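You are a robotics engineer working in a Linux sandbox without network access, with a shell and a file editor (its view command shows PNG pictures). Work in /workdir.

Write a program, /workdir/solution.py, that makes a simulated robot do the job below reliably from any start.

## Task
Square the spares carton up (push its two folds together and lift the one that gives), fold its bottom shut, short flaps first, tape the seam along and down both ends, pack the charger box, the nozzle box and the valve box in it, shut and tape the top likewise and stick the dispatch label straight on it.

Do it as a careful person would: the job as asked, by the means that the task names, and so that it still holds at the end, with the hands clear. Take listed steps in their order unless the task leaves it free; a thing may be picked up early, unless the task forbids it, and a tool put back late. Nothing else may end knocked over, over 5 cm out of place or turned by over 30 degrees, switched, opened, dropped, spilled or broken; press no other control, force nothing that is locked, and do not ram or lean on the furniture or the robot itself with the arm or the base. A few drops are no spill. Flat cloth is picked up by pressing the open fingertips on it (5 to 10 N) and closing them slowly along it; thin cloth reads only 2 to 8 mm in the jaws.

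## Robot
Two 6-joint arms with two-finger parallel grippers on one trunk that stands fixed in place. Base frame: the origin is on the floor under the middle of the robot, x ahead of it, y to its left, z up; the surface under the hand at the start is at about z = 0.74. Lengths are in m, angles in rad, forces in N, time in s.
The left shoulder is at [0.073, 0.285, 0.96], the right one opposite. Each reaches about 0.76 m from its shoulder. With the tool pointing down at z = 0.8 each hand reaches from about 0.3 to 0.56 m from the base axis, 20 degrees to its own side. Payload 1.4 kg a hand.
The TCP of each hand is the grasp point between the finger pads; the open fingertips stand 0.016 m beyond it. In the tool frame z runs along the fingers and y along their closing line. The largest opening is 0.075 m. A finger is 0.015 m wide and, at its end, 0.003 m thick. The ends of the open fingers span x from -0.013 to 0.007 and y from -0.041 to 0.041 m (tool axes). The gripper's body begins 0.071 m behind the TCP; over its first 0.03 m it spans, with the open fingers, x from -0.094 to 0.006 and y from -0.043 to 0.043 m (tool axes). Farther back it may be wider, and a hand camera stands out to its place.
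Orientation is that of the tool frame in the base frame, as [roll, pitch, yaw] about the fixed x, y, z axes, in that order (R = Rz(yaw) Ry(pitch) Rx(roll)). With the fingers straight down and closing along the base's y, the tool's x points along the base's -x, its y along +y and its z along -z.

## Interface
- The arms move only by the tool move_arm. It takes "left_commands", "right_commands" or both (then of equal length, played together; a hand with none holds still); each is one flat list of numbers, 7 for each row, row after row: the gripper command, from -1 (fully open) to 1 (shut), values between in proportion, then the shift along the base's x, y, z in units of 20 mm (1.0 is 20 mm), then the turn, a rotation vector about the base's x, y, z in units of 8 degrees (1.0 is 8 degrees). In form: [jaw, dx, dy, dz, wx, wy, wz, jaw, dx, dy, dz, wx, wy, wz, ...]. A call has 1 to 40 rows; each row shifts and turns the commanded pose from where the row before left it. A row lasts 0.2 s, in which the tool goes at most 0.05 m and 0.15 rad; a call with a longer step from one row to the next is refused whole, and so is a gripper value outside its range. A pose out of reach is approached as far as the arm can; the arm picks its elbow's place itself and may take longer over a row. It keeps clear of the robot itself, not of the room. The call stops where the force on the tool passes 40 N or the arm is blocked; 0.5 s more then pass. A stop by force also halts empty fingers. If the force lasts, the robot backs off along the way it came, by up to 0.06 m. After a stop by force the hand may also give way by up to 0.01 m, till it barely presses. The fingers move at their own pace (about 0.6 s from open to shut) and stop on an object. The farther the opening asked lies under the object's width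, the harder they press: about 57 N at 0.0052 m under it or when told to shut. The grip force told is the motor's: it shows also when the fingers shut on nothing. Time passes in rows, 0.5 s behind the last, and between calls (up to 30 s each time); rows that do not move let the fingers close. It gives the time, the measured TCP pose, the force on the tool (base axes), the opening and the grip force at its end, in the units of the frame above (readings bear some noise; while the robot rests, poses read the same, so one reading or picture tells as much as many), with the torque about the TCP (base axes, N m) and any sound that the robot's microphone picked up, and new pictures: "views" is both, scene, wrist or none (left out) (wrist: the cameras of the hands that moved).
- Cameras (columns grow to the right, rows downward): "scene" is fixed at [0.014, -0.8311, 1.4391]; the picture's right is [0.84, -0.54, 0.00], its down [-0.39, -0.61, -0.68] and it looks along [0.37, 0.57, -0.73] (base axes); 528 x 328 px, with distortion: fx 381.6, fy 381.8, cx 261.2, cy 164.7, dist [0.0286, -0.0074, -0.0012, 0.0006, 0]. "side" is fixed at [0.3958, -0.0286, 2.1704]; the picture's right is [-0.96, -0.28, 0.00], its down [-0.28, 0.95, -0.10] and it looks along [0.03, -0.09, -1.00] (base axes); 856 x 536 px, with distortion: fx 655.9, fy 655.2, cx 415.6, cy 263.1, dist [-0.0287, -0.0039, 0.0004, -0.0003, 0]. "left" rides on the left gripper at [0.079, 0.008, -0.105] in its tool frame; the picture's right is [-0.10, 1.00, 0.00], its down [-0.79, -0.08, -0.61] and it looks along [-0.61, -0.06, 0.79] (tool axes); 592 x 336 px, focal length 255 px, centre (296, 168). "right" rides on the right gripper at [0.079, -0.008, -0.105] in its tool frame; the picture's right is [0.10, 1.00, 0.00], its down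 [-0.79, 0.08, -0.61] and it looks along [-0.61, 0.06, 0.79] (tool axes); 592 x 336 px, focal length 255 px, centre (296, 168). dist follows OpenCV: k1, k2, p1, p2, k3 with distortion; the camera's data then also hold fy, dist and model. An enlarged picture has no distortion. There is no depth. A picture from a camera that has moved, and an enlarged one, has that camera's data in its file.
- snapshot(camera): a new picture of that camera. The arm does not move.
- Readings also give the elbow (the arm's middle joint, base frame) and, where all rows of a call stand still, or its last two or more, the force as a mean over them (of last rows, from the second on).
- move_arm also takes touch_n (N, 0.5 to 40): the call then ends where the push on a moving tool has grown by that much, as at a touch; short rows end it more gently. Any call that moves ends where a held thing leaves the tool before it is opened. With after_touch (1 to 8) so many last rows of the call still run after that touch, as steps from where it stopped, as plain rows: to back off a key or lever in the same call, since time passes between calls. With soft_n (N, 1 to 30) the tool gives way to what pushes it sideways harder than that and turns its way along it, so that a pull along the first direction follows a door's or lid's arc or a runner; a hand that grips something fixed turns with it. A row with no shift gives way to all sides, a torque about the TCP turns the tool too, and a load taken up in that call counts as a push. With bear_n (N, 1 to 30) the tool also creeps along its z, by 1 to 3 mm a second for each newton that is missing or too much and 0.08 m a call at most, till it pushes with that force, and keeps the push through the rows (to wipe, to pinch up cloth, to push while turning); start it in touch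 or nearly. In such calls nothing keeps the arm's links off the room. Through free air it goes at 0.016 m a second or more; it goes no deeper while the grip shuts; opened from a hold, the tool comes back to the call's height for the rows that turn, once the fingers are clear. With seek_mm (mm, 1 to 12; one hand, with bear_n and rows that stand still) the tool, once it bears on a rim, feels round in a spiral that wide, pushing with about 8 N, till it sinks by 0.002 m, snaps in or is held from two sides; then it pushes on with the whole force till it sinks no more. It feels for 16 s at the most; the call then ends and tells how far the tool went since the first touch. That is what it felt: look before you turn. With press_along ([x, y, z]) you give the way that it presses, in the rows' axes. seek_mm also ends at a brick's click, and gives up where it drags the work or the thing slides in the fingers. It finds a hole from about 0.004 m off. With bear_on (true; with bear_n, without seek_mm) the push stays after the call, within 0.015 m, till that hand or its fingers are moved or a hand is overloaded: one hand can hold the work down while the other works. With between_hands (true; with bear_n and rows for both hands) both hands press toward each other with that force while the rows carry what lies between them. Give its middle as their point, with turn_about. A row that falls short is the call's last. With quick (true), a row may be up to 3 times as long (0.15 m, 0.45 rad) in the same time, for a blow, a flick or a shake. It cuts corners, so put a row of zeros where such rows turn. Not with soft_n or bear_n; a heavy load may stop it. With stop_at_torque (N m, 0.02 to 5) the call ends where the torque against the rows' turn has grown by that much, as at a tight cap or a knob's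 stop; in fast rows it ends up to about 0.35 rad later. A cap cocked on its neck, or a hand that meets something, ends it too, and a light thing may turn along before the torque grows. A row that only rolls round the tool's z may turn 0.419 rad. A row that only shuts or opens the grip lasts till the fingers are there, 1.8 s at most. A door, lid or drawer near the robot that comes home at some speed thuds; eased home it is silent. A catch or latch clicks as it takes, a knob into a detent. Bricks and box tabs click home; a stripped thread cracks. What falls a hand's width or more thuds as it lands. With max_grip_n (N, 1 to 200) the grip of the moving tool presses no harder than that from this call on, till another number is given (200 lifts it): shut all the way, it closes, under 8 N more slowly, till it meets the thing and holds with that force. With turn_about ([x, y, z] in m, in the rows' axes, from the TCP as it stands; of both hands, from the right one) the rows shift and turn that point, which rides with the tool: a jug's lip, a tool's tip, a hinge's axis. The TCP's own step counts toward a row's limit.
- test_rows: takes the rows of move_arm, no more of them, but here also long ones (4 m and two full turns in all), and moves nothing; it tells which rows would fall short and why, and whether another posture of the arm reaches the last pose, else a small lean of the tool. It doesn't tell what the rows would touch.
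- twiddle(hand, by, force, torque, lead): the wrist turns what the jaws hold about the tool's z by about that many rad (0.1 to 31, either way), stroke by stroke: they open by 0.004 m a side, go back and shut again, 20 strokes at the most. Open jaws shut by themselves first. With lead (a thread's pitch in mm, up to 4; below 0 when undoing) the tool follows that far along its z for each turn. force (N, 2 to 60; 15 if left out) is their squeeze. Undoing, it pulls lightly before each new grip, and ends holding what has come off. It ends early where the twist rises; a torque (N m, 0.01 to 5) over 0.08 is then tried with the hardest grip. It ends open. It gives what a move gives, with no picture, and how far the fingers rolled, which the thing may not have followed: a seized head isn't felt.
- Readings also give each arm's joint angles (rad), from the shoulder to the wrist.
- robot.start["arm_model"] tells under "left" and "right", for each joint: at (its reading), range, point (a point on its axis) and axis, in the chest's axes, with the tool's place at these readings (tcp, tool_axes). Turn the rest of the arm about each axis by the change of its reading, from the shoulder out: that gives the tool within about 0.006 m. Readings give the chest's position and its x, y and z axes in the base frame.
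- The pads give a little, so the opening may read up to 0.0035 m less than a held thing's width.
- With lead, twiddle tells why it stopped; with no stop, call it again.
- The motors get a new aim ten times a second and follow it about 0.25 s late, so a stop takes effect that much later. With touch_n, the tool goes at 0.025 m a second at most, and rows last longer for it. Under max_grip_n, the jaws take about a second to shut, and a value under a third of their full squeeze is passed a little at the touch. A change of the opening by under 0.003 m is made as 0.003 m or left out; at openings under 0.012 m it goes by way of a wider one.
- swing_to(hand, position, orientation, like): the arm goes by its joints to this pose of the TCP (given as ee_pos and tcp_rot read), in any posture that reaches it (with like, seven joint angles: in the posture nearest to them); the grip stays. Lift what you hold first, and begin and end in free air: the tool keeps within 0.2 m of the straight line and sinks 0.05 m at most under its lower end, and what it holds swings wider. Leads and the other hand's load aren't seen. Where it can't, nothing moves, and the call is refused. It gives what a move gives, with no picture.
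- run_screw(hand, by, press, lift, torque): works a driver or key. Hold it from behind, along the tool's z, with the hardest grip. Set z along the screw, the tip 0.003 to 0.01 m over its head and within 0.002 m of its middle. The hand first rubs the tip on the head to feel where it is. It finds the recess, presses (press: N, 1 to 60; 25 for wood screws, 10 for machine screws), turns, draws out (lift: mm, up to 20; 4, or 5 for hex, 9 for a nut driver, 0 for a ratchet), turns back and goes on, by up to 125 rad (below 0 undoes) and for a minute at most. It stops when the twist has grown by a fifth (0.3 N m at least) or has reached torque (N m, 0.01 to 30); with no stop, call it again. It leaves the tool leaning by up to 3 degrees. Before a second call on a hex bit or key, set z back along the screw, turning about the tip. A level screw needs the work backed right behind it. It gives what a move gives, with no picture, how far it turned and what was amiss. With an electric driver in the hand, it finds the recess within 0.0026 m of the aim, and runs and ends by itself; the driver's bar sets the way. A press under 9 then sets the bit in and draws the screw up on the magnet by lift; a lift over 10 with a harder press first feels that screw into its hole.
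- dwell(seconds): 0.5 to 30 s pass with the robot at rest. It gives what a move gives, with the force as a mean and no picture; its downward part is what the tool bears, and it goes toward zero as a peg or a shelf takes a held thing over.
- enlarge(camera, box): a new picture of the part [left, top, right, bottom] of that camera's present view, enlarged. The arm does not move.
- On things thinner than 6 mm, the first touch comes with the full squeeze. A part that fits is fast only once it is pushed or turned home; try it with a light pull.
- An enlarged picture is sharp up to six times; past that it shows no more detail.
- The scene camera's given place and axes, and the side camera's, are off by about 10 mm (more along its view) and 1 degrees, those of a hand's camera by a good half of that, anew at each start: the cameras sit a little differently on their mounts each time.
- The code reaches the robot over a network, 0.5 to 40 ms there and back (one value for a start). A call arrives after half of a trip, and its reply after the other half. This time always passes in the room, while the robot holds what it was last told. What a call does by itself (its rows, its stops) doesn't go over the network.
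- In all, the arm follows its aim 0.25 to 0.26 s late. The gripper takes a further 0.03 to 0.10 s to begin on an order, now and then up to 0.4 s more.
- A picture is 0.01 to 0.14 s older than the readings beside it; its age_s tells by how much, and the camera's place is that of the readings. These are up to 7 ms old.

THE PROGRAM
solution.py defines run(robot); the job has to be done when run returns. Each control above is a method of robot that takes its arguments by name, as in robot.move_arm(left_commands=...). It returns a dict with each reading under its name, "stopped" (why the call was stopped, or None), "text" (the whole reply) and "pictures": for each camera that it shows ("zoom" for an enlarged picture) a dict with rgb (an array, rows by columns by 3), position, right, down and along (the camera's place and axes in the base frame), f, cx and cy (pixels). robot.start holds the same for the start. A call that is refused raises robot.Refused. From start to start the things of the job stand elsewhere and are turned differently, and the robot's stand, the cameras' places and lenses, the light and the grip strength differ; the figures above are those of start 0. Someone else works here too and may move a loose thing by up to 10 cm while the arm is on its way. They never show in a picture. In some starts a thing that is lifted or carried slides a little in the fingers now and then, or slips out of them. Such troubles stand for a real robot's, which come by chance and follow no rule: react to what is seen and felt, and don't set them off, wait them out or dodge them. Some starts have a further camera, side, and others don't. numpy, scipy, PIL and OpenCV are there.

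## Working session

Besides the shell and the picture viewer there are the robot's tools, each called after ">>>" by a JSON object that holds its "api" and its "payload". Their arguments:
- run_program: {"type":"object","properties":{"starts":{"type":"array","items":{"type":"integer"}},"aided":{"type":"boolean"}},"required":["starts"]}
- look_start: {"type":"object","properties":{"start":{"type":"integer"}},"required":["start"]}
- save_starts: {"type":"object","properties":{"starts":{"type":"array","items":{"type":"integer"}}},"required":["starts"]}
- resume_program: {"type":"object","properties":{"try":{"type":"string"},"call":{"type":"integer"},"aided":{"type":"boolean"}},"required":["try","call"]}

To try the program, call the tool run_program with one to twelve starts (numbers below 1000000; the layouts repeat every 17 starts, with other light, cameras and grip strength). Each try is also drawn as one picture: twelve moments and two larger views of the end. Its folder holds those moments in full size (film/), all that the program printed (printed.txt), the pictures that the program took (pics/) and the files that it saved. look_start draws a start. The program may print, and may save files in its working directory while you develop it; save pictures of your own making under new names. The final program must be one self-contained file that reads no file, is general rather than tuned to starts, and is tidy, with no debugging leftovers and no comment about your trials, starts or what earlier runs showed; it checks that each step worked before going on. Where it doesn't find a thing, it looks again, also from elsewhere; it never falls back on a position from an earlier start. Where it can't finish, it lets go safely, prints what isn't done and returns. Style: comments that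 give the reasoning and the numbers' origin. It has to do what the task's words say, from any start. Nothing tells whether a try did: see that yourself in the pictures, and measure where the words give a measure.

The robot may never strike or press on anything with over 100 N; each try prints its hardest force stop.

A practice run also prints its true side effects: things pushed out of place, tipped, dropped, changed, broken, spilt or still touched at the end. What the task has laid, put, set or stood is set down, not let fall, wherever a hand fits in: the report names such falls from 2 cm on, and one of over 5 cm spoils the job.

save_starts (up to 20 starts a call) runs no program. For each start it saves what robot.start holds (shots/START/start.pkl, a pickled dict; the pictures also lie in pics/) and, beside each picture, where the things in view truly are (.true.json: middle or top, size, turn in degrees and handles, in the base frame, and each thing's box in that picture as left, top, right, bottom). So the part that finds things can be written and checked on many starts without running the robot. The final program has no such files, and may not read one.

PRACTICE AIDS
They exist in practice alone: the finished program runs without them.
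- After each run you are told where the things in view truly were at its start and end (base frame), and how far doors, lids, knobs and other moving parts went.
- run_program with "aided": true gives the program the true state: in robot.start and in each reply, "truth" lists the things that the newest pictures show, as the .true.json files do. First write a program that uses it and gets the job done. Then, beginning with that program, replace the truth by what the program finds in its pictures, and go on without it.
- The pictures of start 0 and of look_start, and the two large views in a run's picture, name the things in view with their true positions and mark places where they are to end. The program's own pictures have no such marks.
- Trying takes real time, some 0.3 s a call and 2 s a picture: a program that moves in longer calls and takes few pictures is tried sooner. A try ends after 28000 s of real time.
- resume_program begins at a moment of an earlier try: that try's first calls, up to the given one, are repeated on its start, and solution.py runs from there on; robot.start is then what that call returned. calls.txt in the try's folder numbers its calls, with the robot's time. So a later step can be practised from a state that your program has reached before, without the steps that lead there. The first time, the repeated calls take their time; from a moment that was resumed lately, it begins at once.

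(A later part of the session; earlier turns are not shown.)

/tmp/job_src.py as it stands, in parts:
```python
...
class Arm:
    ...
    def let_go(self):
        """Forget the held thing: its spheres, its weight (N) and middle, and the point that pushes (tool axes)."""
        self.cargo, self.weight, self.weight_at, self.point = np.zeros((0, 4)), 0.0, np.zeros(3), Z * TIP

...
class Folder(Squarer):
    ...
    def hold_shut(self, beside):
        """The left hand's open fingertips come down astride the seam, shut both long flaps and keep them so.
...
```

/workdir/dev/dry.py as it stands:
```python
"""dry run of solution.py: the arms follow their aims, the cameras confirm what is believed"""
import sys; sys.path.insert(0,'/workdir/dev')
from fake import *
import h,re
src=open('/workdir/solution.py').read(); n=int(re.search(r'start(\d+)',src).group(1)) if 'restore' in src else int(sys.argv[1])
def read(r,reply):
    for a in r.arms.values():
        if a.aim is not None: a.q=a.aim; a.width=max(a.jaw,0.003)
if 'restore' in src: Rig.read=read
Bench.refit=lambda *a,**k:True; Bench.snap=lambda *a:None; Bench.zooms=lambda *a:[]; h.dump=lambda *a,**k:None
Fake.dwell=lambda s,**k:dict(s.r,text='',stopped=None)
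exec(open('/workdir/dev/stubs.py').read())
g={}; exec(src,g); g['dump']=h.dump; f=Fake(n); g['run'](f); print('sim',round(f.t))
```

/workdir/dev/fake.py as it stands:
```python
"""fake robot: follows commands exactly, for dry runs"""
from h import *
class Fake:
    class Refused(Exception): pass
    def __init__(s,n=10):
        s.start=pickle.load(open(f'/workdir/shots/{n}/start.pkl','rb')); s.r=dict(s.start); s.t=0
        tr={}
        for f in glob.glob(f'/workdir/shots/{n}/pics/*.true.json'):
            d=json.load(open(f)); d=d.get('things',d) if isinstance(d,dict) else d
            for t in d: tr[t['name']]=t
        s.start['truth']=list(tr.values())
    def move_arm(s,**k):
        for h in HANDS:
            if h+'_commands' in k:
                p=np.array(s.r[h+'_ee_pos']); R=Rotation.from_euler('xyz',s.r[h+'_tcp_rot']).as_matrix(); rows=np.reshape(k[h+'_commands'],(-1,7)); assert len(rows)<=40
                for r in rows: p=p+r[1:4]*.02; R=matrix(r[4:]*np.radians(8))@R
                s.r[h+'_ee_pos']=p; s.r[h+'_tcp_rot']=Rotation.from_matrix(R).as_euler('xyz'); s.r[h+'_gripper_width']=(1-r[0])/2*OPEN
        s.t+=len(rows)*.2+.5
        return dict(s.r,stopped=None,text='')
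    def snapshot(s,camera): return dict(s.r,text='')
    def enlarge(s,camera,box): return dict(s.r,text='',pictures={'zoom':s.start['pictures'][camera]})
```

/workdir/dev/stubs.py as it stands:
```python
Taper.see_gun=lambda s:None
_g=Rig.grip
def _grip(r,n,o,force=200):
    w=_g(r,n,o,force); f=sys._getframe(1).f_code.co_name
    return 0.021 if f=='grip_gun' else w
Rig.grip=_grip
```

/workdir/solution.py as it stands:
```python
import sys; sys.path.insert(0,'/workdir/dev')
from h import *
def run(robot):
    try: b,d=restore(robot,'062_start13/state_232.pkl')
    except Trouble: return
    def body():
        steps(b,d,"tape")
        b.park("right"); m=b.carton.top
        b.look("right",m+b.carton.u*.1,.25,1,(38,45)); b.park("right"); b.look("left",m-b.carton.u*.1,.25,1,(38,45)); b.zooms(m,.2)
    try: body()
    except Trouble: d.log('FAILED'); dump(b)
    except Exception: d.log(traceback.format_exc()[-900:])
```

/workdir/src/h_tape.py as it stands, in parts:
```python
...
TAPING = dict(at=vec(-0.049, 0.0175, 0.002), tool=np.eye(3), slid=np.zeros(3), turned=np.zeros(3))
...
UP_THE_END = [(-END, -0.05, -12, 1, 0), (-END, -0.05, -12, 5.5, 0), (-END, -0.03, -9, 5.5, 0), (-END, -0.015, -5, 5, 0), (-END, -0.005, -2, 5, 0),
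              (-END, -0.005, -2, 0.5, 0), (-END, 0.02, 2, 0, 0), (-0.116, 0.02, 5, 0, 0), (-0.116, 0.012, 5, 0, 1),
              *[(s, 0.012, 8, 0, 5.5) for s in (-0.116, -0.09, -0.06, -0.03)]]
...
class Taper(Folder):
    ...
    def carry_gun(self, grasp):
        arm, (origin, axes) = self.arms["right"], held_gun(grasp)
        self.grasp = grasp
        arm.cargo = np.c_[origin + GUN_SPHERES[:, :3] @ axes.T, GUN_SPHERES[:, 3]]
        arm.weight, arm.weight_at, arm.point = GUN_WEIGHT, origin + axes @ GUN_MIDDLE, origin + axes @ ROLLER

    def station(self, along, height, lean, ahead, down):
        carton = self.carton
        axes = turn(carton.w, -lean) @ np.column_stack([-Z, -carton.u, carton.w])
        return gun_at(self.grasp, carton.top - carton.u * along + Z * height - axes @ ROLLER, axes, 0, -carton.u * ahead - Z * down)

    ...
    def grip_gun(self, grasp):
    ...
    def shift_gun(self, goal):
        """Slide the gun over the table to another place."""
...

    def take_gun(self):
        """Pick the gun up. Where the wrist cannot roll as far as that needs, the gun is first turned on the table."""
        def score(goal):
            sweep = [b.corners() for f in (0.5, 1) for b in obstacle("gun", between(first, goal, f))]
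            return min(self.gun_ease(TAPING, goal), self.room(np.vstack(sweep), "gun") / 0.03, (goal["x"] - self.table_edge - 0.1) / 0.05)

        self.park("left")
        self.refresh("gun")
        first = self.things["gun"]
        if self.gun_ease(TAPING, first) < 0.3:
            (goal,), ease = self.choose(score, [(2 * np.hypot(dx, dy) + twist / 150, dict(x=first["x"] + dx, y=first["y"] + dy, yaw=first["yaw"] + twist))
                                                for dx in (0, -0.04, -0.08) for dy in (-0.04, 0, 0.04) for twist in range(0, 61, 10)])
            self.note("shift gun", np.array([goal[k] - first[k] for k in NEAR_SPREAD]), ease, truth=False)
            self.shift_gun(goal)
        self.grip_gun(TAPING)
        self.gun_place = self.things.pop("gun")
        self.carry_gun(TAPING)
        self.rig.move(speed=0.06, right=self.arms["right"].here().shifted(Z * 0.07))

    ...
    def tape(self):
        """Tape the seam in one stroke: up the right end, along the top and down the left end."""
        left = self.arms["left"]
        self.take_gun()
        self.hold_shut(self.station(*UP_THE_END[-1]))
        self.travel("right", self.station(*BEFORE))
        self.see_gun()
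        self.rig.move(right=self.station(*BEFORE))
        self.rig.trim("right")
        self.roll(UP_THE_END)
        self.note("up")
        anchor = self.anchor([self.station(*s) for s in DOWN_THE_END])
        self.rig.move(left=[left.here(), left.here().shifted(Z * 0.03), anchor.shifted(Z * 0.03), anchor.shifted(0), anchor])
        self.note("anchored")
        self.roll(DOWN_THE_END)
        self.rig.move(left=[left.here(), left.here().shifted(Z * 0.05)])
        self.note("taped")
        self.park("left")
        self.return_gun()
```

>>> {"api": "resume_program", "payload": {"try": "062_start13", "call": 232, "aided": true}}

```text
start 13: the program ran to its end; ended at 310 s after 49 calls; force stops 0; side effects: spares carton back bottom is still touched; spares carton front bottom is still touched; picture: runs/064_start13/film.png
truly, at the start (base frame, m): spares carton middle [0.416, -0.183, 0.742], turned -78.0 degrees; charger box middle [0.542, 0.272, 0.76], turned 33.0 degrees; spares carton inside top [0.373, -0.193, 0.828], turned -78.0 degrees; nozzle box middle [0.34, 0.076, 0.756], turned -5.0 degrees; valve box middle [0.349, 0.194, 0.758], turned 171.0 degrees; dispatch label middle [0.598, 0.122, 0.815], turned -84.0 degrees; spares carton left bottom flap middle [0.321, -0.168, 0.749], turned to 0.0 degrees (shut 90.0, open 0.0); spares carton front bottom flap middle [0.325, -0.203, 0.742], turned to 0.0 degrees (shut 90.0, open 0.0); spares carton left wall middle [0.409, -0.149, 0.749], turned to 2.0 degrees (shut 90.0, open 0.0); spares carton left top flap middle [0.497, -0.13, 0.749], turned to 0.0 degrees (shut 90.0, open 0.0); spares carton back bottom flap middle [0.36, -0.369, 0.752], turned to 0.0 degrees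 (shut 90.0, open 0.0); spares carton front top flap middle [0.508, -0.164, 0.742], turned to 0.0 degrees (shut 90.0, open 0.0); spares carton back wall middle [0.452, -0.349, 0.752], turned to 178.0 degrees (shut 90.0, open 0.0); spares carton right bottom flap middle [0.371, -0.403, 0.745], turned to -0.0 degrees (shut 90.0, open 0.0); spares carton right wall middle [0.459, -0.384, 0.745], turned to 2.0 degrees (shut 90.0, open 0.0); spares carton back top flap middle [0.543, -0.33, 0.752], turned to 0.0 degrees (shut 90.0, open 0.0)
truly, at the end (base frame, m): spares carton middle [0.311, -0.218, 0.876], turned -64.0 degrees; charger box middle [0.542, 0.272, 0.76], turned 33.0 degrees; spares carton inside top [0.389, -0.18, 0.921], turned -64.0 degrees; nozzle box middle [0.34, 0.076, 0.756], turned -5.0 degrees; valve box middle [0.349, 0.194, 0.758], turned 171.0 degrees; dispatch label middle [0.598, 0.122, 0.815], turned -84.0 degrees; spares carton left bottom flap middle [0.354, -0.111, 0.923], turned to 90.4 degrees (shut 90.0, open 0.0); spares carton left wall middle [0.336, -0.072, 0.876], turned to 89.1 degrees (shut 90.0, open 0.0); spares carton back bottom flap middle [0.429, -0.163, 0.93], turned to 86.7 degrees (shut 90.0, open 0.0); spares carton front bottom flap middle [0.35, -0.199, 0.929], turned to 87.5 degrees (shut 90.0, open 0.0); spares carton back wall middle [0.468, -0.144, 0.876], turned to 90.9 degrees (shut 90.0, open 0.0); red tape gun middle [0.519, -0.596, 0.769], turned 57.0 degrees; spares carton right bottom flap middle [0.425, -0.252, 0.924], turned to 89.6 degrees (shut 90.0, open 0.0); spares carton front top flap middle [0.312, -0.218, 0.783], turned to 1.3 degrees (shut 90.0, open 0.0); spares carton right wall middle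 [0.443, -0.291, 0.876], turned to 89.1 degrees (shut 90.0, open 0.0); spares carton right top flap middle [0.443, -0.29, 0.787], turned to 0.3 degrees (shut 90.0, open 0.0)
truly, parts that move: spares carton left bottom flap turns from 90 (shut) to 0 (open) degrees: 0 at the start, 0 to 90.4 on the way, 90.4 at the end; spares carton front bottom flap turns from 90 (shut) to 0 (open) degrees: 0 at the start, 0 to 90.3 on the way, 87.5 at the end; spares carton left wall turns from 90 (shut) to 0 (open) degrees: 2 at the start, 2 to 89.2 on the way, 89.1 at the end; spares carton left top flap turns from 90 (shut) to 0 (open) degrees: 0 at the start, 0 to 0 on the way, 0 at the end; spares carton back bottom flap turns from 90 (shut) to 0 (open) degrees: 0 at the start, 0 to 90.3 on the way, 86.7 at the end; spares carton front top flap turns from 90 (shut) to 0 (open) degrees: 0 at the start, 0 to 1.3 on the way, 1.3 at the end; spares carton back wall turns from 90 (shut) to 0 (open) degrees: 178 at the start, 90.8 to 178 on the way, 90.9 at the end; spares carton right bottom flap turns from 90 (shut) to 0 (open) degrees: -0 at the start, -0 to 90.3 on the way, 89.6 at the end
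```

```bash
cd /workdir; dev/M . 120 200 | tail -n +16 | grep -v "heard: rip" | sed -E 's/^\[([0-9]+) [0-9]+s\]/\1/; s/\| \| l/l/; s/\. / /g'
```

```text
281 trouble: a move was stopped: stopped in row 7 (right hand): the held thing left the tool; the commanded pose is now the ['tape:1871', 'travel:947', 'travel:500', 'play:359']
281 cpu 4
281 FAILED
```

```bash
cd /workdir; dev/M . 120 200 | head -16 | cut -c1-120 | grep -v '^\. '; ls runs/064_start13/film runs/064_start13/pics | tr '\n' ' '; tail -5 runs/064_start13/calls.txt
```

```text
== 064_start13
[238 256s] refresh gun x 0.552 y -0.594 yaw -7 (0.81 170) | gun 0,-1,0(0.81 170)
[238 256s] shift gun [-0.08 0.04 50. ] 1.0 | |
[238 256s] shifting -0.08 [0.423 0. 0.906] 1.0 | |
[241 261s] glance gun x 0.556 y -0.595 yaw -7 (0.53 73) | gun 5,-2,-0(0.53 73)
[254 279s] refresh gun x 0.475 y -0.556 yaw 46 (0.63 145) | gun -1,4,2(0.63 145)
[257 287s] glance gun x 0.475 y -0.560 yaw 45 (0.81 92) | gun -2,1,1(0.81 92)
[262 294s] plan hold 0/35 0/29 0/25 0.906 | |
[266 299s] glance carton 89 89 near 53 far 53 x 0.384 y -0.182 yaw -64 shear 89 (0.80 295) | sh 89 b 90,88,52,53 0.311,-
[280 306s] glance carton 89 89 near 90 far 90 x 0.383 y -0.183 yaw -64 shear 88 (0.66 202) | sh 89 b 90,90,90,90 0.311,-
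[281 310s] trouble: a move was stopped: stopped in row 7 (right hand): the held thing left the tool; the commanded pose 
runs/064_start13/film: 00_245s.png 01_245s.png 02_261s.png 03_261s.png 04_277s.png 05_277s.png 06_292s.png 07_292s.png 08_310s.png 09_310s.png 10_310s.png 11_310s.png  runs/064_start13/pics: 270_zoom.json 270_zoom.png 273_right.json 273_right.png 275_right.json 275_right.png 276_zoom.json 276_zoom.png 279_right.json 279_right.png 280_zoom.json 280_zoom.png 291_right.json 291_right.png 293_right.json 293_right.png 294_zoom.json 294_zoom.png 296_right.json 296_right.png 297_zoom.json 297_zoom.png 305_left.json 305_left.png 306_zoom.json 306_zoom.png 307_zoom.json 307_zoom.png 310_side.json 310_side.png 312_side.json 312_side.png 314_side.json 314_side.png 316_side.json 316_side.png 318_side.json 318_side.png 319_left.json 319_left.png 320_zoom.json 320_zoom.png 321_zoom.json 321_zoom.png 277 306.1 s snapshot
278 306.1 s snapshot
279 306.1 s enlarge
280 306.1 s enlarge
281 310.3 s move_arm
```

```bash
cd /workdir; python - <<'E'
import cv2,numpy as np
ims=[cv2.imread('runs/064_start13/'+f) for f in ('film/07_292s.png','pics/306_zoom.png','pics/320_zoom.png','film/08_310s.png')]
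cv2.imwrite('pics/a.png',np.hstack([cv2.resize(i,(360,225),interpolation=cv2.INTER_AREA) for i in ims]))
E
```

```text
(no output)
```

View /workdir/pics/a.png

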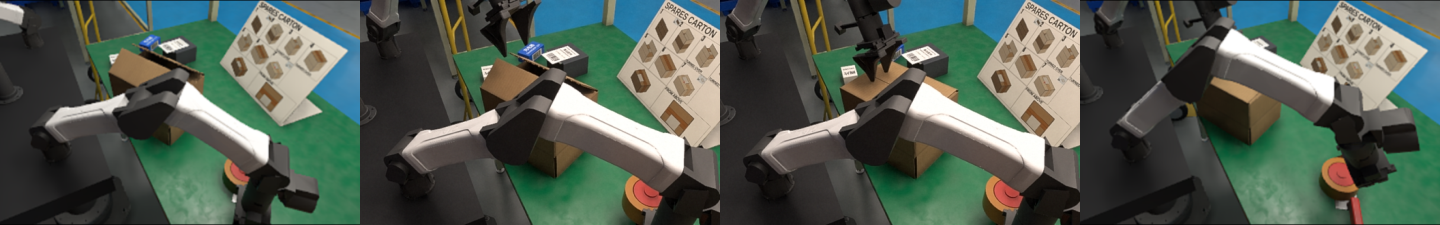

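```bash
cd /workdir; python - <<'E'
s=open('src/h_tape.py').read()
s=s.replace('''    def take_gun(self):
        """Pick the gun up. Where the wrist cannot roll as far as that needs, the gun is first turned on the table."""''','''    def ready_gun(self):
        """Where the wrist cannot roll or reach as far as the taping grip needs, the gun is first shifted on the table."""''')
s=s.replace('''            self.shift_gun(goal)
        self.grip_gun(TAPING)
''','''            self.shift_gun(goal)

    def take_gun(self):
        self.grip_gun(TAPING)
''')
s=s.replace('''        self.take_gun()
        self.hold_shut(self.station(*UP_THE_END[-1]))
''','''        self.carry_gun(TAPING)      # for planning only
        self.hold_shut(self.station(*UP_THE_END[-1]))
        self.arms["right"].let_go()
        self.take_gun()
''')
open('src/h_tape.py','w').write(s)
E
dev/R 062_start13/state_232 'steps(b,d,"ready_gun","tape")
b.park("right"); m=b.carton.top
b.look("right",m+b.carton.u*.1,.25,1,(38,45)); b.park("right"); b.look("left",m-b.carton.u*.1,.25,1,(38,45)); b.zooms(m,.2)'
python dev/dry.py | grep -i "troub\|error\|DONE" | cut -c1-150
cat > dev/T <<'E'
#!/bin/bash
/workdir/dev/M ${1:-.} 200 200 | grep -v "heard: rip" | sed -E 's/^\[([0-9]+) [0-9]+s\]/\1/; s/\| \| l/l/; s/\. / /g' | tail -n ${2:-60}
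E
chmod +x dev/T
```

```text
[246 0s] DONE ready_gun
[303 0s] DONE tape
```

>>> {"api": "resume_program", "payload": {"try": "062_start13", "call": 232, "aided": true}}

```text
start 13: the program ran to its end; ended at 418 s after 125 calls; force stops 0; side effects: none; picture: runs/065_start13/film.png
truly, at the start (base frame, m): spares carton middle [0.416, -0.183, 0.742], turned -78.0 degrees; charger box middle [0.542, 0.272, 0.76], turned 33.0 degrees; spares carton inside top [0.373, -0.193, 0.828], turned -78.0 degrees; nozzle box middle [0.34, 0.076, 0.756], turned -5.0 degrees; valve box middle [0.349, 0.194, 0.758], turned 171.0 degrees; dispatch label middle [0.598, 0.122, 0.815], turned -84.0 degrees; spares carton left bottom flap middle [0.321, -0.168, 0.749], turned to 0.0 degrees (shut 90.0, open 0.0); spares carton front bottom flap middle [0.325, -0.203, 0.742], turned to 0.0 degrees (shut 90.0, open 0.0); spares carton left wall middle [0.409, -0.149, 0.749], turned to 2.0 degrees (shut 90.0, open 0.0); spares carton left top flap middle [0.497, -0.13, 0.749], turned to 0.0 degrees (shut 90.0, open 0.0); spares carton back bottom flap middle [0.36, -0.369, 0.752], turned to 0.0 degrees (shut 90.0, open 0.0); spares carton front top flap middle [0.508, -0.164, 0.742], turned to 0.0 degrees (shut 90.0, open 0.0); spares carton back wall middle [0.452, -0.349, 0.752], turned to 178.0 degrees (shut 90.0, open 0.0); spares carton right bottom flap middle [0.371, -0.403, 0.745], turned to -0.0 degrees (shut 90.0, open 0.0); spares carton right wall middle [0.459, -0.384, 0.745], turned to 2.0 degrees (shut 90.0, open 0.0); spares carton back top flap middle [0.543, -0.33, 0.752], turned to 0.0 degrees (shut 90.0, open 0.0)
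truly, at the end (base frame, m): spares carton middle [0.31, -0.219, 0.876], turned -64.0 degrees; charger box middle [0.542, 0.272, 0.76], turned 33.0 degrees; spares carton inside top [0.388, -0.181, 0.921], turned -64.0 degrees; nozzle box middle [0.34, 0.076, 0.756], turned -5.0 degrees; valve box middle [0.349, 0.194, 0.758], turned 171.0 degrees; dispatch label middle [0.598, 0.122, 0.815], turned -84.0 degrees; spares carton left bottom flap middle [0.353, -0.111, 0.923], turned to 90.3 degrees (shut 90.0, open 0.0); spares carton left wall middle [0.335, -0.072, 0.876], turned to 89.2 degrees (shut 90.0, open 0.0); spares carton front bottom flap middle [0.349, -0.2, 0.927], turned to 90.2 degrees (shut 90.0, open 0.0); spares carton back bottom flap middle [0.428, -0.163, 0.927], turned to 90.3 degrees (shut 90.0, open 0.0); spares carton left top flap middle [0.335, -0.073, 0.787], turned to 1.2 degrees (shut 90.0, open 0.0); spares carton right bottom flap middle [0.424, -0.252, 0.923], turned to 90.0 degrees (shut 90.0, open 0.0); spares carton front top flap middle [0.311, -0.219, 0.783], turned to 2.0 degrees (shut 90.0, open 0.0); spares carton back wall middle [0.467, -0.144, 0.876], turned to 90.8 degrees (shut 90.0, open 0.0); spares carton right wall middle [0.442, -0.291, 0.876], turned to 89.2 degrees (shut 90.0, open 0.0); spares carton right top flap middle [0.442, -0.291, 0.787], turned to 0.3 degrees (shut 90.0, open 0.0)
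truly, parts that move: spares carton left bottom flap turns from 90 (shut) to 0 (open) degrees: 0 at the start, 0 to 90.3 on the way, 90.3 at the end; spares carton front bottom flap turns from 90 (shut) to 0 (open) degrees: 0 at the start, 0 to 90.3 on the way, 90.2 at the end; spares carton left wall turns from 90 (shut) to 0 (open) degrees: 2 at the start, 2 to 89.2 on the way, 89.2 at the end; spares carton left top flap turns from 90 (shut) to 0 (open) degrees: 0 at the start, 0 to 1.2 on the way, 1.2 at the end; spares carton back bottom flap turns from 90 (shut) to 0 (open) degrees: 0 at the start, 0 to 90.3 on the way, 90.3 at the end; spares carton front top flap turns from 90 (shut) to 0 (open) degrees: 0 at the start, 0 to 2 on the way, 2 at the end; spares carton back wall turns from 90 (shut) to 0 (open) degrees: 178 at the start, 90.8 to 178 on the way, 90.8 at the end; spares carton right bottom flap turns from 90 (shut) to 0 (open) degrees: -0 at the start, -0 to 90.3 on the way, 90 at the end
```

```bash
cd /workdir; dev/T | tail -n +17
```

```text
284 held gun slid [3 -2 -5.] turned [0 1 -1.] (0.45 104) | vs truth [-9 -1 -8.]
288  [-0.136 -0.05 -12 1 0 ] [1 4 1.] 1 l [-1 8 -4] [0 -1 -10] r [3 2 4] [-1 0 -1]
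289  [-0.136 -0.05 -12 5.5 0 ] [4 3 0.] 0 l [-1 8 -4] [1 -3 -10] r [0 5 3] [-3 4 -1]
291  [-0.136 -0.03 -9 5.5 0 ] [5 -1 -3.] 1 l [-1 8 -4] [1 -3 -10] r [-3 4 -3] [-2 5 -1]
292  [-0.136 -0.015 -5 5 0 ] [4 2 -2.] 0 l [-1 8 -4] [1 -3 -10] r [0 4 -2] [-3 4 -1]
296  [-0.136 -0.005 -2 5 0 ] [10 7 4.] 3 l [-1 8 -4] [1 -3 -10] r [1 12 15] [-2 3 -3]
299  [-0.136 -0.005 -2 0.5 0 ] [-1 4 -3.] 2 l [-1 9 -4] [0 -1 -10] r [4 1 0] [-2 -1 1]
302  [-0.136 0.02 2 0 0 ] [-1 5 1.] 2 l [-1 9 -5] [0 -1 -10]
304  [-0.116 0.02 5 0 0 ] [-0 7 0.] 1 l [-1 9 -5] [0 0 -10]
305  [-0.116 0.012 5 0 1 ] [1 6 6.] 0 l [-1 9 -5] [0 0 -10] r [9 -4 6] [-1 0 -1]
308  [-0.116 0.012 8 0 5.5 ] [4 -1 -6.] 2 l [-2 9 -5] [0 0 -10] r [-3 4 -6] [-2 -1 -4]
309  [-0.09 0.012 8 0 5.5 ] [-2 -2 -6.] 0 l [-2 8 -5] [0 0 -10] r [-2 -2 -6] [0 0 -5]
310  [-0.06 0.012 8 0 5.5 ] [-2 -4 -6.] 0 l [-2 8 -5] [0 0 -10] r [-3 -3 -6] [1 1 -6]
311  [-0.03 0.012 8 0 5.5 ] [-0 -2 -6.] 0 l [-2 8 -5] [0 0 -10] r [-2 0 -6] [-1 0 -4]
312 up | sh 89 b 90,90,90,90 0.310,-0.219 yaw -64 | l [-2 8 -5] [0 0 -10] r [-2 0 -6] [-1 0 -4]
312 anchor -0.07 -28.0 1.0 l [-2 8 -5] [0 0 -10] r [-2 0 -6] [-1 0 -4]
314 anchored | sh 89 b 90,90,90,90 0.310,-0.219 yaw -64 | l [0 4 -2] [0 -2 -7] r [-3 -1 -6] [-1 0 -4]
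315  [-0.01 0.012 18 0 5.5 ] [-1 -2 -6.] 0 l [-1 4 -3] [0 -1 -10] r [-1 -1 -6] [-2 -1 -3]
316  [0.01 0.012 28 0 5.5 ] [-3 -2 -7.] 0 l [-1 4 -4] [0 -1 -10] r [-1 -4 -7] [-4 0 -2]
317  [0.03 0.012 38 0 5.5 ] [-3 -2 -7.] 0 l [-1 4 -4] [0 -1 -10] r [-1 -3 -7] [-2 0 -3]
319  [0.05 0.012 47 0 5.5 ] [-3 -3 -7.] 1 l [-1 4 -4] [0 -1 -10] r [0 -6 -7] [-3 0 -3]
320  [0.07 0.012 56 0 5.5 ] [0 -3 -7.] 0 l [-1 4 -4] [0 -1 -10] r [-2 -4 -7] [-1 0 -4]
321  [0.095 0.012 64 0 5.5 ] [1 -3 -6.] 0 l [-1 4 -3] [0 -2 -11] r [-2 -3 -6] [0 0 -4]
322  [0.115 0.012 70 0 5.5 ] [2 -2 -6.] 0 l [-1 4 -3] [0 -2 -11] r [-1 -2 -6] [0 0 -4]
323  [0.115 0.012 70 0 0.5 ] [2 -1 -2.] 0 l [-1 4 -3] [0 -2 -11] r [0 -1 -2] [0 0 0]
324  [0.142 0.016 70 0 0 ] [3 1 1.] 0 l [-1 4 -3] [0 -2 -11]
326  [0.142 -0.008 70 0 0 ] [2 2 0.] 1 l [-1 4 -3] [0 -1 -11]
327  [0.136 -0.008 70 -1 0 ] [-3 1 -3.] 0 l [-1 4 -4] [0 -1 -11] r [2 -2 -2] [-1 0 1]
328  [0.136 -0.008 70 -5 0 ] [-5 0 -2.] 0 l [-1 5 -4] [-1 0 -11] r [2 -4 -1] [0 -4 1]
329 ['heard: snap, rip']
330  [0.136 -0.03 67 -5 0 ] [-4 1 1.] 1 l [-1 5 -4] [-1 0 -11] r [3 -4 8] [1 -4 -1]
331  [0.136 -0.06 64 -5 0 ] [-4 1 2.] 0 l [-1 5 -4] [-1 0 -11] r [2 -3 8] [2 -4 -1]
332  [0.136 -0.062 56 -4 0 ] [-4 1 -3.] 0 l [-1 5 -4] [-1 0 -11] r [2 -3 3] [1 -4 -1]
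335  [0.136 -0.062 48 -3 0 ] [-4 1 -3.] 2 l [-1 5 -4] [-1 0 -11] r [3 -3 -2] [-1 -3 0]
336  [0.161 -0.06 50 0 0 ] [-3 0 2.] 0 l [-1 4 -4] [0 -1 -11]
338 taped | sh 89 b 90,90,90,90 0.310,-0.219 yaw -64 |
340 ['heard: snap']
343 held gun slid [2 -1 -6.] turned [0 -0 -1.] (0.81 108) | vs truth [-2 4 4.]
348 ["right(row 1: the arm can't take that pose from this posture; short by 0.0 m and 0.052 rad)"]
349 DONE tape
349 cpu 6
```

```bash
cd /workdir; wc -l src/*.py; ls runs/065_start13 runs/065_start13/pics | tail -60
```

```text
   114 src/a_base.py
   386 src/b_arm.py
   261 src/c_vision.py
   153 src/d_things.py
   326 src/e_look.py
   273 src/f_square.py
   186 src/g_flaps.py
   189 src/h_tape.py
    13 src/z_job.py
  1901 total
279_right.json
279_right.png
280_zoom.json
280_zoom.png
291_right.json
291_right.png
293_right.json
293_right.png
294_zoom.json
294_zoom.png
296_left.json
296_left.png
297_zoom.json
297_zoom.png
298_zoom.json
298_zoom.png
301_side.json
301_side.png
303_side.json
303_side.png
305_side.json
305_side.png
307_side.json
307_side.png
309_side.json
309_side.png
310_left.json
310_left.png
311_zoom.json
311_zoom.png
312_zoom.json
312_zoom.png
315_right.json
315_right.png
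316_zoom.json
316_zoom.png
323_right.json
323_right.png
324_zoom.json
324_zoom.png
325_zoom.json
325_zoom.png
355_side.json
355_side.png
357_side.json
357_side.png
383_side.json
383_side.png
387_right.json
387_right.png
388_zoom.json
388_zoom.png
398_right.json
398_right.png
402_left.json
402_left.png
403_zoom.json
403_zoom.png
404_zoom.json
404_zoom.png
```

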